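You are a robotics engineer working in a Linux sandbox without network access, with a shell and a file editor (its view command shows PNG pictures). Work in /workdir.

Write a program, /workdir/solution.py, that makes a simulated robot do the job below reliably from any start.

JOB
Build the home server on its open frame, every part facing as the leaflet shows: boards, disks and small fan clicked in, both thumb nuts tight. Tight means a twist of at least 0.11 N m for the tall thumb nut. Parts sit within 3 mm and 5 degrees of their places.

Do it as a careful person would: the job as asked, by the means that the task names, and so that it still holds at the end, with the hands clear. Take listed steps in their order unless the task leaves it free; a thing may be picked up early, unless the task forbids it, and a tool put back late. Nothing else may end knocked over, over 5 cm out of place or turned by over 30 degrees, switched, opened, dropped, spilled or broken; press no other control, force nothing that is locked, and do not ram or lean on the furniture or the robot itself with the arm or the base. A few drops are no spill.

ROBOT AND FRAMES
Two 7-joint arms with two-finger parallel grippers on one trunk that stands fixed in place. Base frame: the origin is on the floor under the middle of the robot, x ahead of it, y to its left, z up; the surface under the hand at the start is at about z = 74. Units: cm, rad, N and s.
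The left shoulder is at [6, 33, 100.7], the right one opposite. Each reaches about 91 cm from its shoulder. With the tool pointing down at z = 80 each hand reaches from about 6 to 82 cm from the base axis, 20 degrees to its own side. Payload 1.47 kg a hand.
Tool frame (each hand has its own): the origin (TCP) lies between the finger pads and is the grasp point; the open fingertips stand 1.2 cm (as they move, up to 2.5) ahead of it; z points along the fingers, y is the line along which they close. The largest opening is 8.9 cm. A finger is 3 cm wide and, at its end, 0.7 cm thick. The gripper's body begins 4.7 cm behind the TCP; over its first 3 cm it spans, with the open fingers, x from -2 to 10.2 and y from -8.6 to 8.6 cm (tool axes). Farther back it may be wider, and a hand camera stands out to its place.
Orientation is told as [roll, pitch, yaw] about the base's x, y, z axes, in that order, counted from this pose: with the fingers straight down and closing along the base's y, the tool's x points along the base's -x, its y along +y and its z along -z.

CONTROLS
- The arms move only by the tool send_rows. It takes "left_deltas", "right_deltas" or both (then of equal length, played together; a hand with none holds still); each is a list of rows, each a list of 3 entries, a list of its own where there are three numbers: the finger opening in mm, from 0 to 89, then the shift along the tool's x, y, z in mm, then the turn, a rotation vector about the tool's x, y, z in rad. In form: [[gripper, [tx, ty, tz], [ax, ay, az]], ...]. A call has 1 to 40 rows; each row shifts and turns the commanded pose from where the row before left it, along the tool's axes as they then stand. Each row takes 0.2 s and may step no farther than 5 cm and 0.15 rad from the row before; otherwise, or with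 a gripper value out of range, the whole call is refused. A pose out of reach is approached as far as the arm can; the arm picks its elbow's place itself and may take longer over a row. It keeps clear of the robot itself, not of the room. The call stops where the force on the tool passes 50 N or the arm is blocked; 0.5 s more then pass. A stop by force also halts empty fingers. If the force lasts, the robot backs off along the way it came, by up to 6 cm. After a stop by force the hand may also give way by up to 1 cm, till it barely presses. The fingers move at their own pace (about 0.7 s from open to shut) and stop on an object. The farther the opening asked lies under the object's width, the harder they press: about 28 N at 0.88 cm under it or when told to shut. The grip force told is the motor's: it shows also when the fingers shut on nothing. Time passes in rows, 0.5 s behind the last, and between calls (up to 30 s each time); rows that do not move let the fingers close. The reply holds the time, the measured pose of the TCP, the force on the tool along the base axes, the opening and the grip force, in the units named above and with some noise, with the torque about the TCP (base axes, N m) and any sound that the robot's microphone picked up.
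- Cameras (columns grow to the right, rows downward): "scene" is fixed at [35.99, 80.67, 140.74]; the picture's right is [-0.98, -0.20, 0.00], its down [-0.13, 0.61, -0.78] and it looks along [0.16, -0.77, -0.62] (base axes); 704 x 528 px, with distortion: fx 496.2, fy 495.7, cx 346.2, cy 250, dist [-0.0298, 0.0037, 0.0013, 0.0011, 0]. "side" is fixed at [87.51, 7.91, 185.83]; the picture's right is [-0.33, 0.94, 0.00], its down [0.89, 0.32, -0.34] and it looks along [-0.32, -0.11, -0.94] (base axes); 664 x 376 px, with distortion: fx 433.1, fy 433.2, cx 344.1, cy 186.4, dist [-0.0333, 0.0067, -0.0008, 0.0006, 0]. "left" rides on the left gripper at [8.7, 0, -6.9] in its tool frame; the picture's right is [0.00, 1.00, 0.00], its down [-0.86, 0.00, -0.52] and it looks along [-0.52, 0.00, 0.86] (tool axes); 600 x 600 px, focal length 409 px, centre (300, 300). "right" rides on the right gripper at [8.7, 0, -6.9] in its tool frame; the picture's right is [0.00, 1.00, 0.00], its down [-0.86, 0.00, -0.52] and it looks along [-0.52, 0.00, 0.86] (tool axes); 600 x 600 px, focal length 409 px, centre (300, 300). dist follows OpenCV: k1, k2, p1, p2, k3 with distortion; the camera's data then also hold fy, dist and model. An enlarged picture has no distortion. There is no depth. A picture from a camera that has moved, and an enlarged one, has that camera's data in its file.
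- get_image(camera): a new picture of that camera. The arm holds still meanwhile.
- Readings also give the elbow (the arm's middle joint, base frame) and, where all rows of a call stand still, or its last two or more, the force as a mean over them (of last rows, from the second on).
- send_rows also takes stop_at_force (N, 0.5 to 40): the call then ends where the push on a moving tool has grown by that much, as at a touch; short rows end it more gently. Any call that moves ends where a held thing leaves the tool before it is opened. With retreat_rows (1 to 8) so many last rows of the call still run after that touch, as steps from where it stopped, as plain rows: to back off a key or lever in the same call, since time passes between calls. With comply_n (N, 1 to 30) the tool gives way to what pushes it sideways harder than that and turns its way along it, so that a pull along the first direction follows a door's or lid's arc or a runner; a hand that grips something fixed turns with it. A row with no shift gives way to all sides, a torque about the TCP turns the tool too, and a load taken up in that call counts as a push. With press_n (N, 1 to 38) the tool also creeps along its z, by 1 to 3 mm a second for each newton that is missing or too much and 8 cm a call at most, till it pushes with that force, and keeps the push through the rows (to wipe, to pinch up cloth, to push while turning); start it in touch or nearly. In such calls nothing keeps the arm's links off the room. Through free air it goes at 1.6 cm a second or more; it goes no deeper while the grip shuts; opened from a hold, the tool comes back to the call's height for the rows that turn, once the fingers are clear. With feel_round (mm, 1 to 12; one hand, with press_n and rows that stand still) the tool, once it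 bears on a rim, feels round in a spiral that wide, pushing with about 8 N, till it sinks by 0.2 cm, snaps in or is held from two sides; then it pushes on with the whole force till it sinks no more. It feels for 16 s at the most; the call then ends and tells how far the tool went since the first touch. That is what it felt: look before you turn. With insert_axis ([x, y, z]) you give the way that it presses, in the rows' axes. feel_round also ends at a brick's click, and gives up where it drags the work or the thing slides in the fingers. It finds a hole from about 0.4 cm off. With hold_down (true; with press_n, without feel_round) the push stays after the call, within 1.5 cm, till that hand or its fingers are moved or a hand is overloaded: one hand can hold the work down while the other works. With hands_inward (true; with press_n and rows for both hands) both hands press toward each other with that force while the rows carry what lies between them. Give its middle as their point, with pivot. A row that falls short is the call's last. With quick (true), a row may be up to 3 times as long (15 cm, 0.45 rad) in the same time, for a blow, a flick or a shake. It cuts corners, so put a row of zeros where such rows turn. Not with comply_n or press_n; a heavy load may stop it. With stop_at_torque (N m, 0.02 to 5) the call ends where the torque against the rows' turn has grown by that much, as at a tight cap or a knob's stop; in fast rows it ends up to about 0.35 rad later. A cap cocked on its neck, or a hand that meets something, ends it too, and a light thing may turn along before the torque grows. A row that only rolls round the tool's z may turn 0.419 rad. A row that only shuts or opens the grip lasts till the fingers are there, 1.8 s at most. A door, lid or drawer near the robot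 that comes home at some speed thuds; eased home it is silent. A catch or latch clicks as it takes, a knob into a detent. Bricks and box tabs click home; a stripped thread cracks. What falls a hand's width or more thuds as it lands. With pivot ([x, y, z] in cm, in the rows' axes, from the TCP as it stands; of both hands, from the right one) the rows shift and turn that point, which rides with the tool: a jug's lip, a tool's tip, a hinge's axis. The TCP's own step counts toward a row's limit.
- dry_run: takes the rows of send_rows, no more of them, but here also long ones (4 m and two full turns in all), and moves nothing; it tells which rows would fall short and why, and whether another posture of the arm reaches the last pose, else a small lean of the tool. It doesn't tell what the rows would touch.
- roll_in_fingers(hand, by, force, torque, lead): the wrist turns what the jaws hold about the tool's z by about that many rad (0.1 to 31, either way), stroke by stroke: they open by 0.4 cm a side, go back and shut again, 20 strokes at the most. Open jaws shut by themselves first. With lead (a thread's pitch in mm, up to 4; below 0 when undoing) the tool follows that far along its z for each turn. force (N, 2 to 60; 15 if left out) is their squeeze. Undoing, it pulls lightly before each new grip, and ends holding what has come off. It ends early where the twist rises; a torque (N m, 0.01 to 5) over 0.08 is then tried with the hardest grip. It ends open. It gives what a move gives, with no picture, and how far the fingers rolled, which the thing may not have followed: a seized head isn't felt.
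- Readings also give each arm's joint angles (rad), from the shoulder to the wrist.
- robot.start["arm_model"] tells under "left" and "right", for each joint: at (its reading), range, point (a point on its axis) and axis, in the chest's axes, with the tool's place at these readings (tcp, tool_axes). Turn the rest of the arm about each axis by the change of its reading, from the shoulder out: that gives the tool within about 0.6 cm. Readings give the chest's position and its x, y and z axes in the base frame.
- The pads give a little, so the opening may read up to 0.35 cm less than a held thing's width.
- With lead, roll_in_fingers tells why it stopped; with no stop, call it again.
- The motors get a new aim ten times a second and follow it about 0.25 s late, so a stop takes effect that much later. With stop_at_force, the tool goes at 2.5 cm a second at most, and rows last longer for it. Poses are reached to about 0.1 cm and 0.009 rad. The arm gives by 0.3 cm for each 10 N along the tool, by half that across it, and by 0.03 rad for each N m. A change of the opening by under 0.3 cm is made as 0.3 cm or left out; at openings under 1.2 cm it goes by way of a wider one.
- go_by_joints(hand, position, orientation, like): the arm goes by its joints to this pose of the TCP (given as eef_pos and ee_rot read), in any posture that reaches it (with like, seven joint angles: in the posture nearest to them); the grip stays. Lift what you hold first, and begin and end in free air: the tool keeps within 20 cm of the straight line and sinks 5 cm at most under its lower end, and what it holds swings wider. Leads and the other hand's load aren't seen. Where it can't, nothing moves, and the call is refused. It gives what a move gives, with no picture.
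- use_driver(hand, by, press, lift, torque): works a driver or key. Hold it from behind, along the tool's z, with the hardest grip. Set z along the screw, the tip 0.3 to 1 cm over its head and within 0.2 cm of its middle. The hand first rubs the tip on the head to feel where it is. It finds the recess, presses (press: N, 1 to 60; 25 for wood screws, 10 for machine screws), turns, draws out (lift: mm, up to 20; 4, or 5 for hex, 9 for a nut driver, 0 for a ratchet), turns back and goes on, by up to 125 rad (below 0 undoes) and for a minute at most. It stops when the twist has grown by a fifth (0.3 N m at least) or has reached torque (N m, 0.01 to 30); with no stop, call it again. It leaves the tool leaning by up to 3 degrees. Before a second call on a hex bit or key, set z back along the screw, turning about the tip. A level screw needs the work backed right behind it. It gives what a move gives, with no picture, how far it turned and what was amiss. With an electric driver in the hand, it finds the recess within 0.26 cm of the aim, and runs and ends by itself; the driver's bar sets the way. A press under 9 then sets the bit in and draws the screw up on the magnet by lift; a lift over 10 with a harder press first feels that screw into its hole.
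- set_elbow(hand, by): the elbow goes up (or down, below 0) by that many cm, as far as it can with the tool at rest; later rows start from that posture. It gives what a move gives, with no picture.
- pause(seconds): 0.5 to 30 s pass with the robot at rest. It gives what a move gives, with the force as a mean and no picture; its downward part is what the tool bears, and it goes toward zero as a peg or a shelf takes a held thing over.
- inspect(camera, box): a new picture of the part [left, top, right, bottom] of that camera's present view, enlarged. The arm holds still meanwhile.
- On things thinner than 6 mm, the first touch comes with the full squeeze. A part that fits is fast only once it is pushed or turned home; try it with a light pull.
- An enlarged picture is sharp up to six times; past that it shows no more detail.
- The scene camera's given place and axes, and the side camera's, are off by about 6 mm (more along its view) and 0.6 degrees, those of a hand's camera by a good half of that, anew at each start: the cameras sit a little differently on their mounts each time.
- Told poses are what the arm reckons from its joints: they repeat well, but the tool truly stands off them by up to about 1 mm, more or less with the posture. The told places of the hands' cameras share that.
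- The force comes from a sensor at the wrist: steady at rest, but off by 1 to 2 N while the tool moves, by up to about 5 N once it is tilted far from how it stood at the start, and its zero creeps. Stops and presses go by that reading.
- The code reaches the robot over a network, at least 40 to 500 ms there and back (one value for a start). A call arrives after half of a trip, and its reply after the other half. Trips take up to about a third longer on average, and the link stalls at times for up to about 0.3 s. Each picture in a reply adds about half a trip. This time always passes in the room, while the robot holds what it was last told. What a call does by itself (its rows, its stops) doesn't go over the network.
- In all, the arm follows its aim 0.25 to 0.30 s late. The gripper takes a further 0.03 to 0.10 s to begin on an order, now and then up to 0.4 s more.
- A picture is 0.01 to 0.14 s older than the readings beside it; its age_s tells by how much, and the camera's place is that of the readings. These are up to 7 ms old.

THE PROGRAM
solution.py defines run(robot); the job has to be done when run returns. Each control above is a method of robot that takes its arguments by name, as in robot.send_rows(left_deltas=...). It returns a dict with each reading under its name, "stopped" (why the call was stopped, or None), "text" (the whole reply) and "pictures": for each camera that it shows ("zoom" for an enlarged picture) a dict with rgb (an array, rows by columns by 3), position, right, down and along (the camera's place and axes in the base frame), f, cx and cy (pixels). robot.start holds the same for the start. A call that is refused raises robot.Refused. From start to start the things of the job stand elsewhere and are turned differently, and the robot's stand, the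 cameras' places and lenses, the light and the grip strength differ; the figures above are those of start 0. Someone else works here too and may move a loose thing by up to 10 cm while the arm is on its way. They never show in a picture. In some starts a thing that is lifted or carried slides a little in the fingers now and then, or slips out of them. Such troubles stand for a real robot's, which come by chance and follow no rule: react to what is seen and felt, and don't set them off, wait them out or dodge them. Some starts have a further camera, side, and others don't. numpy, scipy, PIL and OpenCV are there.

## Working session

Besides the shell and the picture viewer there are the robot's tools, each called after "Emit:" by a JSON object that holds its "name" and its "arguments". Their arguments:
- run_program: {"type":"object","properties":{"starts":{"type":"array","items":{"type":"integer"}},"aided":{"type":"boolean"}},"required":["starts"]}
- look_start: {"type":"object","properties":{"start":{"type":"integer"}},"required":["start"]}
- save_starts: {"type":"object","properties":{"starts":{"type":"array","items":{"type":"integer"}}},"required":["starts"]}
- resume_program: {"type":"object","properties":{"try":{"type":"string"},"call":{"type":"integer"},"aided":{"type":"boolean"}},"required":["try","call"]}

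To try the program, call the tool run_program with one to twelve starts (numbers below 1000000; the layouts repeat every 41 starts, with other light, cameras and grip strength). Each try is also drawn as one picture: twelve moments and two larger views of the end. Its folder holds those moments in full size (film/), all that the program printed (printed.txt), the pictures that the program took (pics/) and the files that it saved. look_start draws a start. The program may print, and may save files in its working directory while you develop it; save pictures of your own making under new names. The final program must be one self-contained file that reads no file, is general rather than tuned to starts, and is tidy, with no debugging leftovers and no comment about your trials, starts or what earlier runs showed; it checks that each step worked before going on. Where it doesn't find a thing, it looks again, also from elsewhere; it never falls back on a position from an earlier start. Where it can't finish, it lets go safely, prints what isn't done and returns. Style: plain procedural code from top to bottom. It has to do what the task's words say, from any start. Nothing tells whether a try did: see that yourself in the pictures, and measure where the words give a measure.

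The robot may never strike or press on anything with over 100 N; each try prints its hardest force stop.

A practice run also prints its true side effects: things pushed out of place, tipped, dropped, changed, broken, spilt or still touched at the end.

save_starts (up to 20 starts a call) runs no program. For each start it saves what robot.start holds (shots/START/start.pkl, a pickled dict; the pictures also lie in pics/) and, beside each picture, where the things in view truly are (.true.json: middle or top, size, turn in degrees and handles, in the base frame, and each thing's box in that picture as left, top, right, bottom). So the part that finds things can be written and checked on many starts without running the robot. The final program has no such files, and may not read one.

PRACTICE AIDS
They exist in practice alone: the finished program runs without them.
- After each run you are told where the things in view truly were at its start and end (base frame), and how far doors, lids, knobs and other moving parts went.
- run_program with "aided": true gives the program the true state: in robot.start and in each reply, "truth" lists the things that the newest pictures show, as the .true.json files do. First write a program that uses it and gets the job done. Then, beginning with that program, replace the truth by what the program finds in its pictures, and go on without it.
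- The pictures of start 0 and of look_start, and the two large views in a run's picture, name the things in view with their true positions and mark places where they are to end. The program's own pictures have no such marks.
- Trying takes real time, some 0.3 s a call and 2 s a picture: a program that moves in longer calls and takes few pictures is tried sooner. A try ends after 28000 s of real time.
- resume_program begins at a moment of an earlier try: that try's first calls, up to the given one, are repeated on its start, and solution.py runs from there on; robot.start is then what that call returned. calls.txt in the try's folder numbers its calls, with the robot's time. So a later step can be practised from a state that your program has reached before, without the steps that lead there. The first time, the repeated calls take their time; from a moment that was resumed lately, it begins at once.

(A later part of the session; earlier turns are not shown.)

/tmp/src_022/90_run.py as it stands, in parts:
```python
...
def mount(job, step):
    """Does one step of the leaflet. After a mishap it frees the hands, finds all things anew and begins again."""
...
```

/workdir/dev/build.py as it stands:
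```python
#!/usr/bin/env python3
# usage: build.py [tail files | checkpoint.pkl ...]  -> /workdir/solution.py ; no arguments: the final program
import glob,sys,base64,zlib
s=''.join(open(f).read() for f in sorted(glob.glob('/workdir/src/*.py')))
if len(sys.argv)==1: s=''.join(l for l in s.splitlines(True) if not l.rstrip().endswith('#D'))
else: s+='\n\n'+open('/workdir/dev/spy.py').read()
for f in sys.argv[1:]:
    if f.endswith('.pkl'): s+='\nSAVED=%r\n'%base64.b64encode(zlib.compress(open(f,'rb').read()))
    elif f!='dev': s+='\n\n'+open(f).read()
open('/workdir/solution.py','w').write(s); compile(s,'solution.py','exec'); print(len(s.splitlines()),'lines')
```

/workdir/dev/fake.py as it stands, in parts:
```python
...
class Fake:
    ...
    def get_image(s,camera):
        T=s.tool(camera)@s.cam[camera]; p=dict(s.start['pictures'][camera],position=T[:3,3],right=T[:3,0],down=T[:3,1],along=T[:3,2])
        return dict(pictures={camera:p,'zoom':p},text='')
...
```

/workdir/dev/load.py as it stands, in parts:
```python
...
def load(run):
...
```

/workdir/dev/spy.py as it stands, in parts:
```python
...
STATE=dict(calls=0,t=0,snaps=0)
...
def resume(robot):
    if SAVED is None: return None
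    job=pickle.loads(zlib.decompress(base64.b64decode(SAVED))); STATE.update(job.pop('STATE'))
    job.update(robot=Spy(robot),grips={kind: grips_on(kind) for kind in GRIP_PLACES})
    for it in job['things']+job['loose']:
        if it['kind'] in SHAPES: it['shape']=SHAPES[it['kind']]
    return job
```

Emit:
{"name": "run_program", "arguments": {"starts": [32,40,73,51,54,69]}}

```text
start 32: the program ran to its end; ended at 1259 s after 626 calls; force stops 0; side effects: none; picture: runs/024_start32/film.png
truly, at the start (base frame, cm): open computer frame middle [67.5, 1.0, 75.7], turned -84.0 degrees; processor middle [55.4, 26.0, 75.3], turned -123.0 degrees; copper cooler middle [53.4, 34.7, 75.8], turned -75.0 degrees; large case fan middle [71.1, -37.3, 78.0], turned -86.0 degrees; large case fan middle [87.6, -20.5, 78.0], turned -108.0 degrees; power supply middle [72.1, -26.0, 78.1], turned -86.0 degrees; motherboard middle [71.2, 35.1, 77.8], turned -170.0 degrees; small orange fan middle [51.2, 43.7, 74.7], turned 65.0 degrees; tall thumb nut middle [46.8, 3.0, 74.8], turned 37.0 degrees; tall thumb nut middle [49.1, -13.6, 74.8], turned -165.0 degrees; red memory stick middle [54.3, -22.7, 76.3], turned -93.0 degrees; blue disk middle [53.6, -35.2, 78.1], turned -93.0 degrees; red memory stick middle [54.1, -26.9, 76.3], turned -93.0 degrees; blue disk middle [53.4, -39.4, 78.1], turned -93.0 degrees; network card middle [53.8, -31.1, 77.9], turned -3.0 degrees; slotted parts holder middle [53.8, -31.0, 75.2], turned -93.0 degrees
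truly, at the end (base frame, cm): open computer frame middle [66.6, 1.4, 75.7], turned -83.0 degrees; processor middle [65.9, 7.1, 76.5], turned -83.0 degrees; copper cooler middle [66.0, 7.2, 78.6], turned 97.0 degrees; large case fan middle [74.7, 12.4, 78.8], turned -83.0 degrees; large case fan middle [75.8, 2.5, 78.8], turned -83.0 degrees; power supply middle [65.6, -12.6, 78.9], turned -84.0 degrees; motherboard middle [63.8, 6.1, 77.3], turned -83.0 degrees; small orange fan middle [66.0, 7.2, 80.7], turned -83.0 degrees; tall thumb nut middle [61.6, 6.7, 79.6], turned -96.0 degrees; tall thumb nut middle [70.2, 7.7, 79.6], turned -122.0 degrees; red memory stick middle [65.5, 1.6, 77.6], turned -83.0 degrees; blue disk middle [65.1, -7.6, 78.3], turned -83.0 degrees; red memory stick middle [65.8, -0.8, 77.6], turned -83.0 degrees; blue disk middle [64.8, -4.8, 78.3], turned -83.0 degrees; network card middle [57.1, 6.9, 79.2], turned -83.0 degrees
left: []

start 40: the program ran to its end; ended at 2425 s after 1197 calls; force stops 0; side effects: none; picture: runs/024_start40/film.png
truly, at the start (base frame, cm): open computer frame middle [70.5, -0.4, 75.7], turned -89.0 degrees; processor middle [53.3, 11.4, 75.3], turned -75.0 degrees; copper cooler middle [51.8, 37.4, 75.8], turned 78.0 degrees; large case fan middle [67.8, -33.0, 78.0], turned -101.0 degrees; large case fan middle [87.5, -28.3, 78.0], turned -83.0 degrees; power supply middle [75.6, -23.4, 78.1], turned 98.0 degrees; motherboard middle [69.9, 34.0, 77.1], turned -95.0 degrees; small orange fan middle [65.4, 42.7, 74.7], turned -137.0 degrees; tall thumb nut middle [53.9, 46.9, 74.8], turned -109.0 degrees; tall thumb nut middle [46.3, -12.1, 74.8], turned 169.0 degrees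; red memory stick middle [51.5, -27.2, 76.3], turned -78.0 degrees; blue disk middle [54.1, -39.5, 78.1], turned -78.0 degrees; red memory stick middle [52.4, -31.3, 76.3], turned -78.0 degrees; blue disk middle [55.0, -43.6, 78.1], turned -78.0 degrees; network card middle [77.9, -35.9, 74.7], turned 79.0 degrees; slotted parts holder middle [53.2, -35.4, 75.2], turned -78.0 degrees
truly, at the end (base frame, cm): open computer frame middle [70.5, -0.5, 75.7], turned -89.0 degrees; processor middle [74.1, -15.6, 80.7], turned -90.0 degrees; copper cooler middle [52.1, 37.7, 75.8], turned 79.0 degrees; large case fan middle [67.8, -33.0, 78.0], turned -101.0 degrees; large case fan middle [87.5, -28.3, 78.0], turned -83.0 degrees; power supply middle [75.6, -23.5, 78.1], turned 98.0 degrees; motherboard middle [71.9, -16.1, 81.7], turned -90.0 degrees; small orange fan middle [65.4, 42.7, 74.7], turned -137.0 degrees; tall thumb nut middle [53.9, 46.9, 74.8], turned -109.0 degrees; tall thumb nut middle [46.3, -12.1, 74.8], turned 169.0 degrees; red memory stick middle [73.1, -20.4, 83.8], turned 90.0 degrees; blue disk middle [54.1, -39.5, 78.1], turned -78.0 degrees; red memory stick middle [73.1, -22.6, 84.7], turned 90.0 degrees; blue disk middle [55.0, -43.6, 78.1], turned -78.0 degrees; network card middle [77.9, -35.9, 74.7], turned 79.0 degrees
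Mishap: the memory did not click.
Mishap: the fingers did not shut properly on the memory.
Mishap: the memory did not click.
Mishap: the memory did not click.
Mishap: the memory slipped out of the fingers.
Mishap: the frame is not where it was.
Mishap: the frame is not where it was.
Mishap: the frame is not where it was.
Mishap: the frame is not where it was.
Mishap: the frame is not where it was.
Mishap: the frame is not where it was.
Mishap: the frame is not where it was.
Mishap: the frame is not where it was.
Stopped the cooler could not be fitted
left: ['cooler', 'nut', 'nut', 'small fan', 'card', 'disk', 'disk', 'power supply', 'large fan', 'large fan']

start 73: the program ran to its end; ended at 1227 s after 597 calls; force stops 0; side effects: none; picture: runs/024_start73/film.png
truly, at the start (base frame, cm): open computer frame middle [67.5, 1.0, 75.7], turned -84.0 degrees; processor middle [55.4, 26.0, 75.3], turned -123.0 degrees; copper cooler middle [53.4, 34.7, 75.8], turned -75.0 degrees; large case fan middle [71.1, -37.3, 78.0], turned -86.0 degrees; large case fan middle [87.6, -20.5, 78.0], turned -108.0 degrees; power supply middle [72.1, -26.0, 78.1], turned -86.0 degrees; motherboard middle [71.2, 35.1, 77.8], turned -170.0 degrees; small orange fan middle [51.2, 43.7, 74.7], turned 65.0 degrees; tall thumb nut middle [46.8, 3.0, 74.8], turned 37.0 degrees; tall thumb nut middle [49.1, -13.6, 74.8], turned -165.0 degrees; red memory stick middle [54.3, -22.7, 76.3], turned -93.0 degrees; blue disk middle [53.6, -35.2, 78.1], turned -93.0 degrees; red memory stick middle [54.1, -26.9, 76.3], turned -93.0 degrees; blue disk middle [53.4, -39.4, 78.1], turned -93.0 degrees; network card middle [53.8, -31.1, 77.9], turned -3.0 degrees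; slotted parts holder middle [53.8, -31.0, 75.2], turned -93.0 degrees
truly, at the end (base frame, cm): open computer frame middle [66.5, 1.4, 75.7], turned -84.0 degrees; processor middle [65.9, 7.1, 76.5], turned -84.0 degrees; copper cooler middle [65.9, 7.2, 78.6], turned 97.0 degrees; large case fan middle [75.8, 2.4, 78.8], turned -84.0 degrees; large case fan middle [74.7, 12.3, 78.8], turned -84.0 degrees; power supply middle [65.5, -12.6, 78.9], turned -84.0 degrees; motherboard middle [63.8, 6.1, 77.3], turned -84.0 degrees; small orange fan middle [65.9, 7.2, 80.7], turned -83.0 degrees; tall thumb nut middle [70.1, 7.6, 79.6], turned 59.0 degrees; tall thumb nut middle [61.6, 6.7, 79.6], turned -94.0 degrees; red memory stick middle [65.5, 1.6, 77.6], turned -84.0 degrees; blue disk middle [65.0, -7.6, 78.3], turned -84.0 degrees; red memory stick middle [65.7, -0.8, 77.6], turned -84.0 degrees; blue disk middle [64.7, -4.9, 78.3], turned -84.0 degrees; network card middle [57.0, 6.9, 79.2], turned -84.0 degrees
left: []

start 51: the program ran to its end; ended at 1468 s after 672 calls; force stops 0; side effects: none; picture: runs/024_start51/film.png
truly, at the start (base frame, cm): open computer frame middle [69.6, 7.2, 75.7], turned -85.0 degrees; processor middle [47.5, 22.3, 75.3], turned -98.0 degrees; copper cooler middle [50.4, 35.6, 75.8], turned -80.0 degrees; large case fan middle [69.3, -33.6, 78.0], turned -116.0 degrees; large case fan middle [88.8, -15.6, 78.0], turned -89.0 degrees; power supply middle [91.8, -31.3, 78.1], turned -172.0 degrees; motherboard middle [73.1, 48.3, 75.7], turned 87.0 degrees; small orange fan middle [46.3, 46.6, 74.7], turned -106.0 degrees; tall thumb nut middle [45.6, 5.6, 74.8], turned -91.0 degrees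; tall thumb nut middle [50.3, -9.2, 74.8], turned -29.0 degrees; red memory stick middle [52.5, -16.4, 76.3], turned -96.0 degrees; blue disk middle [51.2, -28.9, 78.1], turned -96.0 degrees; red memory stick middle [52.1, -20.6, 76.3], turned -96.0 degrees; blue disk middle [50.8, -33.1, 78.1], turned -96.0 degrees; network card middle [76.2, -14.2, 74.7], turned 179.0 degrees; pink foam pad middle [65.8, 33.7, 74.7], turned -101.0 degrees
truly, at the end (base frame, cm): open computer frame middle [68.4, 7.5, 75.7], turned -85.0 degrees; processor middle [68.0, 13.3, 76.5], turned -85.0 degrees; copper cooler middle [68.0, 13.2, 78.6], turned -86.0 degrees; large case fan middle [77.7, 8.3, 78.8], turned -85.0 degrees; large case fan middle [76.9, 18.2, 78.8], turned 95.0 degrees; power supply middle [67.1, -6.4, 78.9], turned -85.0 degrees; motherboard middle [65.8, 12.3, 77.3], turned -85.0 degrees; small orange fan middle [68.0, 13.2, 80.7], turned 94.0 degrees; tall thumb nut middle [63.7, 12.9, 79.6], turned -95.0 degrees; tall thumb nut middle [72.2, 13.6, 79.6], turned 25.0 degrees; red memory stick middle [67.4, 7.7, 77.6], turned -85.0 degrees; blue disk middle [66.4, 1.3, 78.3], turned -85.0 degrees; red memory stick middle [67.6, 5.3, 77.6], turned -85.0 degrees; blue disk middle [66.7, -1.5, 78.3], turned -85.0 degrees; network card middle [59.1, 13.3, 79.2], turned -85.0 degrees
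left: []

start 54: the program ran to its end; ended at 1591 s after 802 calls; force stops 1, the hardest at 50 N; side effects: none; picture: runs/024_start54/film.png
truly, at the start (base frame, cm): open computer frame middle [70.2, 1.8, 75.7], turned -86.0 degrees; processor middle [49.1, 17.4, 75.3], turned -58.0 degrees; copper cooler middle [53.4, 30.0, 75.8], turned -104.0 degrees; large case fan middle [68.5, -32.6, 78.0], turned -62.0 degrees; large case fan middle [76.8, -38.7, 78.0], turned -75.0 degrees; power supply middle [74.2, -23.2, 78.1], turned 79.0 degrees; motherboard middle [74.2, 30.3, 77.1], turned 85.0 degrees; small orange fan middle [51.6, 45.6, 74.7], turned 59.0 degrees; tall thumb nut middle [53.2, 36.5, 74.8], turned -98.0 degrees; tall thumb nut middle [45.9, -3.6, 74.8], turned -174.0 degrees; red memory stick middle [52.4, -24.7, 76.3], turned -86.0 degrees; blue disk middle [53.3, -37.2, 78.1], turned -86.0 degrees; red memory stick middle [52.7, -28.9, 76.3], turned -86.0 degrees; blue disk middle [53.6, -41.4, 78.1], turned -86.0 degrees; network card middle [48.6, -33.1, 77.9], turned 13.0 degrees; black foam pad middle [49.1, 17.4, 74.5], turned -58.0 degrees
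truly, at the end (base frame, cm): open computer frame middle [67.2, 2.7, 75.7], turned -86.0 degrees; processor middle [66.9, 8.5, 76.5], turned -86.0 degrees; copper cooler middle [66.9, 8.5, 78.6], turned 94.0 degrees; large case fan middle [76.5, 3.3, 78.8], turned -86.0 degrees; large case fan middle [75.9, 13.3, 78.8], turned -86.0 degrees; power supply middle [65.6, -11.2, 78.9], turned -87.0 degrees; motherboard middle [64.7, 7.6, 77.3], turned -86.0 degrees; small orange fan middle [66.9, 8.5, 80.7], turned -86.0 degrees; tall thumb nut middle [71.2, 8.8, 79.6], turned -92.0 degrees; tall thumb nut middle [62.6, 8.2, 79.6], turned -97.0 degrees; red memory stick middle [66.4, 0.5, 77.6], turned -86.0 degrees; blue disk middle [65.1, -3.4, 78.3], turned -86.0 degrees; red memory stick middle [66.2, 2.9, 77.6], turned 94.0 degrees; blue disk middle [65.3, -6.2, 78.3], turned -87.0 degrees; network card middle [58.1, 8.7, 79.2], turned -87.0 degrees
Mishap: the memory did not click.
Mishap: the fingers did not shut properly on the nut.
left: []

start 69: the program ran to its end; ended at 1292 s after 580 calls; force stops 0; side effects: none; picture: runs/024_start69/film.png
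truly, at the start (base frame, cm): open computer frame middle [57.3, 10.0, 75.7], turned 98.0 degrees; processor middle [48.2, 32.3, 75.3], turned -122.0 degrees; copper cooler middle [47.3, 44.4, 75.8], turned -112.0 degrees; large case fan middle [60.2, -27.3, 78.0], turned -81.0 degrees; large case fan middle [66.5, -25.5, 78.0], turned -85.0 degrees; power supply middle [63.4, -13.6, 78.1], turned -107.0 degrees; motherboard middle [65.3, 43.6, 77.4], turned -179.0 degrees; small orange fan middle [40.7, 57.6, 74.7], turned 88.0 degrees; tall thumb nut middle [38.6, 8.9, 74.8], turned 15.0 degrees; tall thumb nut middle [38.6, -4.0, 74.8], turned -127.0 degrees; red memory stick middle [44.0, -15.0, 76.3], turned -102.0 degrees; blue disk middle [41.4, -27.3, 78.1], turned -102.0 degrees; red memory stick middle [43.1, -19.1, 76.3], turned -102.0 degrees; blue disk middle [40.5, -31.4, 78.1], turned -102.0 degrees; network card middle [42.2, -23.2, 77.9], turned -12.0 degrees; slotted parts holder middle [42.3, -23.2, 75.2], turned -102.0 degrees
truly, at the end (base frame, cm): open computer frame middle [57.3, 10.0, 75.7], turned 98.0 degrees; processor middle [58.2, 4.3, 76.5], turned 98.0 degrees; copper cooler middle [58.3, 4.2, 78.6], turned 99.0 degrees; large case fan middle [48.1, 8.7, 78.8], turned -81.0 degrees; large case fan middle [49.6, -1.2, 78.8], turned -81.0 degrees; power supply middle [57.7, 24.0, 78.9], turned 98.0 degrees; motherboard middle [60.2, 5.4, 77.3], turned 99.0 degrees; small orange fan middle [58.3, 4.2, 80.7], turned -81.0 degrees; tall thumb nut middle [53.9, 3.6, 79.6], turned 88.0 degrees; tall thumb nut middle [62.4, 4.9, 79.6], turned 89.0 degrees; red memory stick middle [58.3, 9.9, 77.6], turned 99.0 degrees; blue disk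 middle [58.5, 19.1, 78.3], turned 98.0 degrees; red memory stick middle [58.0, 12.2, 77.6], turned 99.0 degrees; blue disk middle [58.9, 16.3, 78.3], turned 98.0 degrees; network card middle [67.0, 4.9, 79.2], turned 99.0 degrees
left: []
```

```bash
cd /workdir; awk '/plan memory/{p=1} /plan cooler/{p=0} p' runs/024_start40/log.txt | grep -vE "found (frame|holder|disk|power|large|cooler|small|card|nut)|  two|in hand|side |server |facing" | cut -c1-190 | head -130
```

```text
130 249 plan memory 0.2 ('right', array([-0.  ,  0.26, -0.97]), array([ 0.  , -0.12,  4.8 ]), 0.7, array([69.57, -0.11, 75.86]), array([-0., -0.,  1.]))
135 259 see memory 0.91 44 1 [ 51.38 -27.25  76.3 ] yaw 102.2 tilt 0.1 moved (-0.03 -0.05 -0.00 | -0.0 -0.1 -0.0)
138 267 grip memory 0.7 0.67
140 271 low memory [14.79 15.28 15.28 15.27 15.25] True 2.7 [3.   2.66] sag 0.0
154 290 touch (0.00 -0.02 0.16 | -0.0 -0.4 -0.4) [0.  0.3 0.6] 0
155 291 pushed (-0.01 0.04 0.15 | 0.1 -0.3 -0.3) [-3.6 -1.7 10.2] 0
162 303 tip (0.04 0.05 0.17 | -0.1 -0.1 0.1) [-0.3  0.7  0.8] [ 0.26  0.   -0.97]
163 304 pressed [-0.11 -0.05  0.  ] [-0.1  0.7  5.6] 0
164 306 pressed [-0.06 -0.07 -0.02] [-0.1  0.4  9.4] 0
165 308 pressed [-0.06 -0.08 -0.03] [-0.3  0.3 13.7] 0
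166 309 pressed [-0.08 -0.04 -0.03] [-0.2 -0.2 17.8] 0
167 311 pressed [-0.08 -0.11 -0.04] [ 0.2  0.  21.6] 0
168 313 pressed [-0.09 -0.06 -0.04] [-0.3 -0.4 26.5] 0
169 314 pressed [-0.1  -0.05 -0.05] [-1.4 -1.  30.8] 0
170 316 pressed [-0.16  0.   -0.13] [-2.2 -1.2 34.5] 1
172 321 CHECKPOINT
172 321 plan memory 2.0 ('right', array([ 0., -0., -1.]), array([0.  , 1.2 , 4.95]), 0.7, array([69.53, -2.54, 75.86]), array([0., 0., 1.]))
175 326 see memory 0.97 36 1 [ 52.34 -31.34  76.3 ] yaw 102.3 tilt 0.0 moved (0.00 -0.01 0.00 | 0.0 -0.0 0.1)
178 334 grip memory 0.7 0.7
180 337 low memory [15.56 15.84 15.84 14.84 14.71] True 1.7 [3.  1.7] sag 0.0
193 357 touch (0.01 -0.03 0.21 | -0.1 -0.0 0.0) [-0.4  0.4  0.1] 0
194 359 pushed (0.04 -0.04 0.20 | -0.3 0.1 -0.0) [-2.9 -0.6  9.4] 0
201 371 tip (0.11 0.05 0.16 | -0.4 0.1 -0.2) [-0.1  0.5  0.9] [ 0.26  0.   -0.97]
202 372 pressed [-0.14 -0.04 -0.03] [0.  0.9 5.2] 0
203 374 pressed [-0.06 -0.02 -0.01] [-0.2  0.4  9. ] 0
204 376 pressed [-0.05 -0.02 -0.02] [-0.8  0.3 14. ] 0
205 377 pressed [-0.08 -0.01 -0.03] [ 0.4  1.2 17.9] 0
206 379 pressed [-0.11  0.06 -0.05] [ 0.3  1.3 21.7] 0
207 380 pressed [-0.13  0.06 -0.07] [-0.3  1.8 25.8] 0
208 382 pressed [-0.13  0.09 -0.09] [-1.4  2.2 30.8] 0
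209 384 pressed [-0.14  0.09 -0.1 ] [-2.4  2.4 34. ] 0
212 393 TROUBLE memory the memory did not click
263 473    level 0.61 askew 0.67 [0.45 0.45 0.67 0.67]
263 473 found memory 0.67 [69.5  -2.35 77.58] yaw 90.2 tilt 7.3 True
263 473 plan memory 2.3 ('right', array([ 0.29,  0.  , -0.96]), array([-0.71,  0.  ,  4.74]), 0.7, array([53.99, -6.1 , 74.04]), array([-0.13, -0.  ,  0.99]))
265 507 see memory 0.9 88 1 [69.53 -2.36 77.62] yaw 90.4 tilt 7.7 moved (0.04 -0.02 0.05 | -0.3 -0.2 0.2)
268 514 grip memory 0.7 0.7
269 514   SLID (0.05 0.09 0.51 | -0.3 -1.9 0.6)
270 518 low memory [13.36 13.47 13.47 13.47 13.32] True 2.2 [2.19 2.29] sag 0.0
277 526   SLID (-0.10 0.03 -0.10 | -0.1 -4.0 0.1)
279 531 down memory (-0.08 0.03 0.10 | -0.1 0.1 -0.2) [-0.6  0.3  1.1]
281 534 plan memory 2.0 ('right', array([ 0., -0., -1.]), array([0.  , 1.2 , 4.95]), 0.7, array([69.54, -2.5 , 75.86]), array([0., 0., 1.]))
283 536 see memory 0.74 27 1 [53.83 -5.98 75.73] yaw 153.5 tilt 7.3 moved (0.11 0.00 0.00 | 0.0 0.0 3.4)
288 546 grip memory 0.7 0.0
288 546 TROUBLE memory the fingers did not shut properly on the memory
342 639    level 0.66 askew 0.76 [0.48 0.48 0.75 0.75]
342 639 found memory 0.75 [54.9  -6.77 74.67] yaw 154.0 tilt 70.5 True
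342 639 plan memory 4.8 ('left', array([-0.99,  0.  , -0.16]), array([2.2 , 0.  , 2.06]), 3.4, array([53.08, 23.77, 74.15]), array([ 0.94, -0.  ,  0.33]))
346 674 see memory 0.99 115 1 [54.94 -6.75 74.59] yaw 153.8 tilt 71.1 moved (0.04 0.02 -0.07 | 0.2 0.5 0.1)
349 682 grip memory 3.4 2.85
351 686 low memory [11.22 11.22  8.97  8.97  8.93] True 2.4 [3. 3.] sag 0.0
360 699 down memory (-0.02 0.04 -0.06 | 0.0 0.2 0.0) [ 0.7  0.1 -0.6]
414 791    level 0.79 askew 0.79 [0.54 0.54 0.79 0.79]
414 791 found memory 0.79 [53.81 25.29 74.35] yaw 126.0 tilt 90.0 False
414 791 plan memory 5.5 ('left', array([-1.,  0.,  0.]), array([2.29, 2.4 , 1.7 ]), 3.4, array([57.91, 11.2 , 89.84]), array([ 0.68, -0.26,  0.68])) ('right', array([ 0., -0., -1.]), array([
417 821 see memory 0.98 127 1 [53.82 25.26 74.35] yaw 20.1 tilt 90.1 moved (0.00 -0.03 0.00 | -0.0 0.1 -0.0)
420 828 grip memory 3.4 3.39
422 831 low memory [ 8.46  8.46  8.46  7.92 17.92] True 3.0 [3. 3.] sag 0.0
432 848 see memory 1.0 64 1 [57.57 10.07 90.9 ] yaw 104.1 tilt 46.6 moved (-0.11 0.07 -0.13 | -0.2 0.6 0.2)
434 851 see memory 1.0 62 1 [57.5  10.13 90.85] yaw 104.1 tilt 46.4 moved (-0.09 0.06 -0.06 | -0.1 0.4 0.4)
437 858 grip memory 0.7 0.67
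441 866 low memory [19.86 13.08 14.57 14.57 13.52] True 1.7 [3.  1.7] sag 0.0
448 874   SLID (0.21 -0.01 -0.24 | 0.2 1.3 0.0)
452 883 touch (-0.03 0.02 0.23 | 0.0 -0.1 0.1) [-0.8  0.3  0.8] 0
453 884 pushed (-0.04 0.03 0.21 | 0.6 0.1 0.0) [-3.2 -0.7  8.9] 0
461 898 tip (0.02 0.11 0.16 | -0.2 -0.0 -0.0) [-0.2  0.5  1. ] [ 0.26  0.   -0.97]
462 900 pressed [-0.04 -0.14 -0.06] [-0.1  0.5  5.3] 0
463 901 pressed [-0.13 -0.04 -0.02] [0.2 0.4 9.2] 0
464 903 pressed [-0.1  -0.06 -0.04] [ 0.1  0.6 13.2] 0
465 904 pressed [-0.07  0.04 -0.08] [-1.3  0.4 18.7] 0
466 906 pressed [-0.09  0.17 -0.09] [-0.8  1.5 22.1] 0
467 908 pressed [-0.11  0.07 -0.1 ] [-1.3  1.8 26.9] 0
468 909 pressed [-0.13  0.04 -0.11] [ 0.2  2.6 30.3] 0
469 911 pressed [-0.15  0.02 -0.18] [-1.   1.8 34.2] 0
472 920 TROUBLE memory the memory did not click
525 1014    level 0.65 askew 0.68 [0.4  0.4  0.65 0.65]
525 1014 found memory 0.65 [69.51 -2.33 77.56] yaw -89.4 tilt 0.0 False
525 1014 plan memory 3.6 ('right', array([ 0.,  0., -1.]), array([ 0.  , -2.4 ,  4.95]), 0.7, array([69.54, -2.5 , 75.86]), array([-0., -0.,  1.]))
527 1042 see memory 0.91 34 1 [69.51 -2.17 77.56] yaw -89.4 tilt 0.1 moved (-0.01 0.16 0.00 | -0.0 0.1 -0.0)
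531 1052 grip memory 0.7 0.7
542 1066 touch (-0.08 0.05 0.36 | 0.3 0.1 0.2) [-0.7  0.4  0.9] 0
543 1068 pushed (-0.12 0.07 0.36 | 0.6 0.2 0.1) [-4.  -1.1  9.6] 0
549 1078 tip (0.05 0.06 0.17 | 0.2 -0.0 0.3) [0.  0.2 1. ] [ 0.26  0.   -0.97]
550 1080 pressed [-0.15 -0.06  0.  ] [0.  0.5 4.5] 0
551 1082 pressed [-0.06 -0.05 -0.06] [0.  0.2 9. ] 0
552 1083 pressed [-0.11 -0.01 -0.06] [ 0.   0.2 13.6] 0
553 1085 pressed [-0.07  0.   -0.06] [-0.4  0.1 17.4] 0
554 1087 pressed [-0.08 -0.01 -0.07] [-0.6  0.2 22.4] 0
555 1088 pressed [-0.09  0.   -0.08] [-1.   0.1 26.5] 0
556 1090 pressed [-0.15  0.21 -0.12] [ 0.1  2.3 30.6] 0
559 1099 TROUBLE memory the memory did not click
608 1182    level 0.61 askew 0.71 [0.46 0.46 0.71 0.71]
608 1182 found memory 0.71 [69.49 -2.35 77.55] yaw -89.5 tilt 6.6 True
608 1182 plan memory 2.3 ('right', array([-0.29,  0.  , -0.96]), array([0.71, 0.  , 4.74]), 0.7, array([ 65.8 , -51.79,  74.03]), array([ 0.11, -0.  ,  0.99]))
610 1213 see memory 0.89 88 1 [69.5  -2.38 77.6 ] yaw -89.5 tilt 7.5 moved (0.02 -0.06 0.06 | -1.0 -0.3 0.0)
613 1221 grip memory 0.7 0.8
615 1224 low memory [14.52 15.54 15.54 15.54 14.53] True 2.4 [3. 3.] sag 0.0
618 1228 TROUBLE memory the memory slipped out of the fingers
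619 1230 CHECKPOINT
```

```bash
cd /workdir; grep -hE "heard|blocked|passed its limit|press_n': 38" runs/024_start40/calls.log | sed -E 's/ \| (left|right) joints allow[^/]*//' | cut -c1-330 | head -24; echo; grep -hE "blocked|passed its limit|press_n': 38" runs/024_start{54,51,32,73,69}/calls.log | sed -E 's/ \| (left|right) joints allow[^/]*//' | cut -c1-330 | head
```

```text
100 204.8 send_rows left {'left_deltas': 4} [66.84, 1.94, 78.51] [-0.6, -0.5, 22.2] [-0.08, 0.0, 0.06] 0.0 None/ heard: snap
170 316.1 send_rows right {'right_deltas': 4} [70.3, -0.08, 82.06] [-2.2, -1.2, 34.5] [-0.24, 0.26, -0.07] 0.0 None/ heard: snap
210 385.7 send_rows right {'right_deltas': 4} [70.37, -2.37, 82.05] [-2.3, 0.6, 4.0] [-0.14, 0.0, -0.06] 0.0 stopped in row 4 (right hand): the arm was blocked; the commanded pose is now the measured one/ stops so far: 1 / stopped in row 4 (right hand): the arm was blocked; the commanded pose is now the measured one
211 390.0 send_rows right {'right_deltas': 15, 'press_n': 38, 'insert_axis': [-0.6, 0.18, 0.78]} [70.26, -2.47, 82.1] [-1.5, 1.2, 2.7] [-0.14, 0.01, -0.08] 0.0 stopped in row 15 (right hand): the arm was blocked; the commanded pose is now the measured one/ stops so far: 2 / stopped in row 15 (right hand): the arm was blocked; th
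470 913.1 send_rows right {'right_deltas': 4} [70.36, -2.36, 82.05] [-1.7, 0.5, 3.6] [-0.14, 0.02, -0.08] 0.0 stopped in row 4 (right hand): the arm was blocked; the commanded pose is now the measured one/ stops so far: 3 / stopped in row 4 (right hand): the arm was blocked; the commanded pose is now the measured one
471 917.4 send_rows right {'right_deltas': 15, 'press_n': 38, 'insert_axis': [0.6, -0.18, 0.78]} [70.26, -2.49, 82.1] [-1.2, 1.5, 2.7] [-0.19, 0.03, -0.12] 0.0 stopped in row 15 (right hand): the arm was blocked; the commanded pose is now the measured one/ stops so far: 4 / stopped in row 15 (right hand): the arm was blocked; th
557 1092.0 send_rows right {'right_deltas': 4} [70.36, -2.33, 82.2] [-0.3, -0.3, 3.2] [-0.06, -0.04, -0.05] 0.0 stopped in row 4 (right hand): the arm was blocked; the commanded pose is now the measured one/ stops so far: 5 / stopped in row 4 (right hand): the arm was blocked; the commanded pose is now the measured one
558 1096.3 send_rows right {'right_deltas': 15, 'press_n': 38, 'insert_axis': [-0.61, 0.18, 0.78]} [70.17, -2.34, 82.11] [-1.0, 0.2, 2.8] [-0.07, 0.04, -0.07] 0.0 stopped in row 15 (right hand): the arm was blocked; the commanded pose is now the measured one/ stops so far: 6 / stopped in row 15 (right hand): the arm was blocked;
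613 1220.8 send_rows right {'right_deltas': 1} [69.58, -2.86, 80.87] [0.3, -2.1, 1.8] [-0.42, -0.06, 0.03] 0.8 None/ heard: snap / stops so far: 6
615 1224.2 send_rows right {'right_deltas': 10} [69.51, -2.66, 86.74] [-0.6, 0.8, -3.2] [-0.24, -0.15, 0.0] 0.99 None/ heard: pop / stops so far: 6

166 291.6 send_rows right {'right_deltas': 4} [69.86, 2.24, 82.06] [-1.0, -0.3, 2.2] [0.02, 0.11, 0.01] 0.0 stopped in row 4 (right hand): the force on the tool passed its limit at 50 N (the readings are from after the stop); the commanded pose is now the measured one/ stops so far: 1, the hardest at 50 N / stopped in row 4 (rig
167 295.7 send_rows right {'right_deltas': 15, 'press_n': 38, 'insert_axis': [0.6, -0.18, 0.78]} [69.76, 2.11, 82.09] [-0.6, -0.5, 2.6] [0.05, 0.13, 0.03] 0.0 stopped in row 15 (right hand): the arm was blocked; the commanded pose is now the measured one/ stops so far: 2, the hardest at 50 N / stopped in row 15 (right hand): the
2 4.4 send_rows right {'right_deltas': 6} [39.83, -38.97, 106.33] [0.1, 0.1, 0.1] [-0.02, 0.02, -0.01] 8.88 stopped in row 6 (right hand): the arm was blocked; the commanded pose is now the measured one/ the right forearm leant on something, up to 19 N / stops so far: 1 / stopped in row 6 (right hand): the arm was blocked; the c
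```

```bash
cd /workdir; cat > /tmp/x4.py <<'E'
_take_in=take_in
def take_in(job,reply):
    r=_take_in(job,reply)
    if STATE['calls']>=191:
        t=job['robot'].r.get_image(camera='left')['truth']
        print(STATE['calls'],reply['right_eef_pos'],reply['right_ee_rot'],reply['right_wrist_force'],reply['right_gripper_width'],[(x['centre'],x['tilt']) for x in t if 'memory' in x['name'] and x['centre'][1]<-1.3],job['clicks'])
    return r
ATTEMPTS=1
def run(robot):
    job=resume(robot)
    try: mount(job,job['steps'][0])
    except Trouble as e: print(e)
E
python3 dev/build.py /tmp/x4.py runs/024_start40/c172.pkl
```

```text
2251 lines
```

Emit:
{"name": "resume_program", "arguments": {"try": "024_start40", "call": 172, "aided": true}}

```text
start 40: the program ran to its end; ended at 402 s after 62 calls; force stops 0; side effects: none; picture: runs/025_start40/film.png
truly, at the start (base frame, cm): open computer frame middle [70.5, -0.4, 75.7], turned -89.0 degrees; processor middle [53.3, 11.4, 75.3], turned -75.0 degrees; copper cooler middle [51.8, 37.4, 75.8], turned 78.0 degrees; large case fan middle [67.8, -33.0, 78.0], turned -101.0 degrees; large case fan middle [87.5, -28.3, 78.0], turned -83.0 degrees; power supply middle [75.6, -23.4, 78.1], turned 98.0 degrees; motherboard middle [69.9, 34.0, 77.1], turned -95.0 degrees; small orange fan middle [65.4, 42.7, 74.7], turned -137.0 degrees; tall thumb nut middle [53.9, 46.9, 74.8], turned -109.0 degrees; tall thumb nut middle [46.3, -12.1, 74.8], turned 169.0 degrees; red memory stick middle [51.5, -27.2, 76.3], turned -78.0 degrees; blue disk middle [54.1, -39.5, 78.1], turned -78.0 degrees; red memory stick middle [52.4, -31.3, 76.3], turned -78.0 degrees; blue disk middle [55.0, -43.6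, 78.1], turned -78.0 degrees; network card middle [77.9, -35.9, 74.7], turned 79.0 degrees; slotted parts holder middle [53.2, -35.4, 75.2], turned -78.0 degrees
truly, at the end (base frame, cm): open computer frame middle [70.5, -0.4, 75.7], turned -89.0 degrees; processor middle [70.4, 5.4, 76.5], turned -90.0 degrees; copper cooler middle [51.8, 37.4, 75.8], turned 78.0 degrees; large case fan middle [67.8, -33.0, 78.0], turned -101.0 degrees; large case fan middle [87.5, -28.3, 78.0], turned -83.0 degrees; power supply middle [75.6, -23.4, 78.1], turned 98.0 degrees; motherboard middle [68.3, 4.5, 77.3], turned -89.0 degrees; small orange fan middle [65.4, 42.7, 74.7], turned -137.0 degrees; tall thumb nut middle [53.9, 46.9, 74.8], turned -109.0 degrees; tall thumb nut middle [46.3, -12.1, 74.8], turned 169.0 degrees; red memory stick middle [69.5, -0.2, 77.6], turned 91.0 degrees; blue disk middle [54.1, -39.5, 78.1], turned -78.0 degrees; red memory stick middle [69.5, -2.4, 77.6], turned -89.0 degrees; blue disk middle [55.0, -43.6, 78.1], turned -78.0 degrees; network card middle [77.9, -35.9, 74.7], turned 79.0 degrees; black foam pad middle [53.3, 11.4, 74.5], turned -75.0 degrees
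193 [68.26, -2.43, 81.77] [0.003, 0.003, -3.128] [-0.6, 0.5, -0.2] 0.67 [([69.6, -2.5, 78.5], 0)] 0
194 [68.23, -2.62, 82.02] [0.003, 0.005, -3.128] [-0.5, 0.7, -0.7] 0.67 [([69.5, -2.6, 78.7], 0)] 0
195 [68.2, -2.55, 80.96] [0.003, 0.005, -3.128] [-0.5, 0.6, 0.2] 0.67 [([69.5, -2.6, 77.7], 0)] 0
196 [68.26, -2.53, 80.97] [-0.003, 0.007, -3.129] [-2.9, -0.5, 9.0] 0.7 [([69.6, -2.5, 77.7], 0)] 0
197 [68.29, -2.63, 80.97] [-0.002, 0.007, -3.131] [-0.1, -1.7, -0.1] 1.66 [([69.6, -2.5, 77.7], 0)] 0
198 [68.07, -2.64, 87.16] [0.002, 0.0, -3.131] [-0.6, 0.3, -0.1] 1.66 [([69.6, -2.5, 77.7], 0)] 0
199 [68.08, -2.65, 87.16] [0.002, 0.0, -3.131] [-0.5, 0.3, 0.0] 0.0 [([69.6, -2.5, 77.7], 0)] 0
200 [70.5, -2.51, 84.51] [-0.002, 0.262, -3.133] [-0.2, 0.6, -0.1] 0.0 [([69.6, -2.5, 77.7], 0)] 0
201 [70.4, -2.54, 82.9] [0.0, 0.262, -3.133] [-0.2, 0.5, 0.1] 0.0 [([69.6, -2.5, 77.7], 0)] 0
202 [70.49, -2.5, 82.17] [0.0, 0.262, -3.133] [-0.3, 0.5, 0.9] 0.0 [([69.6, -2.5, 77.7], 1)] 0
203 [70.44, -2.53, 82.15] [-0.004, 0.267, -3.133] [-0.1, 0.5, 4.9] 0.0 [([69.6, -2.5, 77.7], 0)] 0
204 [70.39, -2.53, 82.13] [-0.005, 0.27, -3.126] [0.1, 0.6, 9.2] 0.0 [([69.6, -2.5, 77.7], 0)] 0
205 [70.4, -2.55, 82.12] [-0.007, 0.274, -3.126] [0.0, 0.6, 13.3] 0.0 [([69.6, -2.5, 77.7], 0)] 0
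206 [70.37, -2.54, 82.12] [-0.01, 0.279, -3.128] [-0.1, 0.6, 17.0] 0.0 [([69.5, -2.5, 77.7], 0)] 0
207 [70.4, -2.49, 82.11] [-0.014, 0.283, -3.128] [-0.5, 0.4, 22.0] 0.0 [([69.6, -2.5, 77.7], 1)] 0
208 [70.38, -2.51, 82.1] [-0.016, 0.288, -3.128] [0.2, 0.7, 25.9] 0.0 [([69.6, -2.5, 77.7], 1)] 0
209 [70.35, -2.3, 82.06] [-0.023, 0.292, -3.128] [-1.5, 2.2, 30.4] 0.0 [([69.6, -2.4, 77.7], 7)] 0
210 [70.34, -2.39, 82.06] [-0.025, 0.295, -3.128] [-1.0, 2.8, 33.3] 0.0 [([69.6, -2.4, 77.6], 7)] 0
211 [70.32, -2.35, 82.06] [-0.026, 0.293, -3.128] [-1.5, 0.6, 3.1] 0.0 [([69.5, -2.4, 77.6], 6)] 0
212 [70.21, -2.46, 82.09] [-0.056, 0.342, -3.136] [-1.2, 0.8, 2.5] 0.0 [([69.5, -2.4, 77.6], 6)] 0
213 [68.9, -2.9, 88.69] [-0.056, 0.344, -3.136] [-0.1, 0.7, -0.2] 0.0 [([69.5, -2.4, 77.6], 7)] 0
Mishap: the memory did not click.
the memory could not be fitted
```

```bash
cd /workdir; grep -H "leant" runs/*/calls.log | sed -E 's/ \| (left|right) joints allow[^/]*//' | cut -c1-300 | head -20; grep -l "^2 .*blocked" runs/*/calls.log; grep -n "move(job, hand, pose(job" src/80_survey.py; python3 - <<'E'
import pickle,os
for s in (0,2,10,13,28,29,14,19):
    r=pickle.load(open(f'/workdir/shots/{s}/start.pkl','rb'))
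    print(s,r['right_eef_pos'],r['right_elbow'],r['right_joint angles'],r['left_eef_pos'],r['left_elbow'])
E
```

```text
runs/019_start11/calls.log:570 1431.3 go_by_joints right {'position': [19.15, -20.9, 94.74], 'orientation': [0.0, -0.01, 0.0]} [19.47, -21.08, 94.76] [0.8, -0.4, 0.2] [0.05, 0.1, 0.01] 8.89 stopped (right hand): the arm was blocked (forearm on something outside); the commanded pose is now the measur
runs/019_start11/calls.log:592 1502.0 go_by_joints right {'position': [19.15, -20.9, 94.74], 'orientation': [0.0, -0.01, 0.0]} [19.67, -21.12, 95.48] [1.0, -0.2, -0.2] [0.02, 0.13, 0.01] 8.89 stopped (right hand): the arm was blocked (forearm on something outside); the commanded pose is now the meas
runs/019_start11/calls.log:608 1553.9 go_by_joints right {'position': [38.21, -42.41, 109.9], 'orientation': [0.6, -0.17, 0.26]} [33.53, -39.26, 113.36] [-0.1, -0.3, -0.1] [0.03, 0.01, 0.03] 8.89 stopped (right hand): the arm was blocked; the commanded pose is now the measured one | the right forear
runs/019_start11/calls.log:609 1554.9 go_by_joints right {'position': [47.85, -47.27, 110.33], 'orientation': [-0.0, 0.16, -0.27]} [34.12, -39.29, 113.06] [0.5, -0.2, 0.2] [-0.01, 0.05, 0.06] 8.89 stopped (right hand): the arm was blocked; the commanded pose is now the measured one | the right forea
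runs/019_start11/calls.log:610 1556.7 go_by_joints right {'position': [25.17, -33.7, 115.28], 'orientation': [0.0, -0.54, 0.87]} [25.18, -33.69, 115.3] [0.9, -0.3, 0.1] [0.03, 0.1, 0.07] 8.89 None | the right forearm leant on something, up to 6 N / hardest press of base, trunk or arm so far: 81 N / 
runs/019_start11/calls.log:615 1570.3 go_by_joints right {'position': [19.15, -20.9, 94.74], 'orientation': [0.0, -0.01, 0.0]} [19.4, -21.2, 94.88] [0.3, -0.1, -0.4] [0.01, 0.02, 0.0] 8.89 stopped (right hand): the arm was blocked (forearm on something outside); the commanded pose is now the measure
runs/020_start55/calls.log:2 4.8 send_rows right {'right_deltas': 6} [39.33, -38.95, 106.5] [0.2, 0.0, 0.3] [0.0, 0.03, 0.0] 8.9 stopped in row 6 (right hand): the arm was blocked; the commanded pose is now the measured one/ the right forearm leant on something, up to 17 N / stops so far: 1 / stoppe
runs/020_start55/calls.log:3 8.3 go_by_joints right {'position': [28.58, -39.09, 92.68], 'orientation': [-0.16, -0.84, -2.77]} [28.57, -39.09, 92.65] [-0.5, -1.9, 1.8] [0.2, -0.25, -0.19] 8.9 None | the right forearm leant on something, up to 12 N / stops so far: 1
runs/024_start69/calls.log:2 4.4 send_rows right {'right_deltas': 6} [39.83, -38.97, 106.33] [0.1, 0.1, 0.1] [-0.02, 0.02, -0.01] 8.88 stopped in row 6 (right hand): the arm was blocked; the commanded pose is now the measured one/ the right forearm leant on something, up to 19 N / stops so far: 1 / 
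runs/024_start69/calls.log:3 7.7 go_by_joints right {'position': [30.0, -38.79, 111.44], 'orientation': [-0.24, 0.23, -2.76]} [29.99, -38.81, 111.48] [0.1, 0.1, -0.1] [-0.02, 0.01, 0.0] 8.88 None | the right forearm leant on something, up to 10 N / stops so far: 1
runs/020_start55/calls.log
runs/024_start69/calls.log
187:        move(job, hand, pose(job[hand]['model']['points'][0] * [1, 1.2, 1] + [33, 0, 6], tool(job, hand)[:3, :3]), step=4.5)
0 [47.05, -32.75, 101.16] [6.51, -45.7, 127.6] [1.246, -0.508, -1.035, 2.126, -0.449, 1.319, -2.751] [45.13, 10.3, 101.59] [8.29, 31.51, 130.29]
2 [44.53, -21.87, 101.14] [12.59, -50.11, 124.1] [1.686, -0.733, -1.08, 2.135, -0.639, 1.44, -2.307] [38.33, 8.0, 107.42] [4.7, 34.31, 130.4]
10 [41.15, -21.19, 104.11] [7.3, -47.1, 126.92] [1.386, -0.6, -0.82, 2.171, -0.431, 1.422, -2.412] [48.42, 22.57, 97.76] [11.69, 43.59, 127.9]
13 [54.12, -32.75, 101.86] [13.3, -20.21, 126.6] [-1.728, -0.508, 1.464, 1.854, 0.517, 1.375, 2.752] [42.51, 18.43, 107.31] [3.78, 36.4, 130.21]
28 [36.56, -14.09, 107.83] [3.59, -41.09, 129.22] [1.051, -0.443, -0.387, 2.114, -0.164, 1.443, -2.424] [41.94, 19.67, 101.3] [3.2, 36.99, 130.09]
29 [43.93, -14.44, 104.52] [9.29, -39.41, 129.58] [1.454, -0.318, -0.867, 2.014, -0.246, 1.346, -2.475] [42.52, 18.15, 102.71] [4.02, 36.4, 130.21]
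14 [44.33, -13.3, 97.96] [7.71, -33.6, 130.39] [0.82, -0.143, -0.328, 2.152, -0.052, 1.126, -2.623] [42.43, 28.08, 100.62] [1.11, 37.79, 129.69]
19 [43.6, -15.34, 102.56] [9.22, -40.51, 129.29] [1.452, -0.358, -0.88, 2.087, -0.283, 1.297, -2.461] [44.52, 25.01, 99.85] [7.58, 46.12, 127.41]
```

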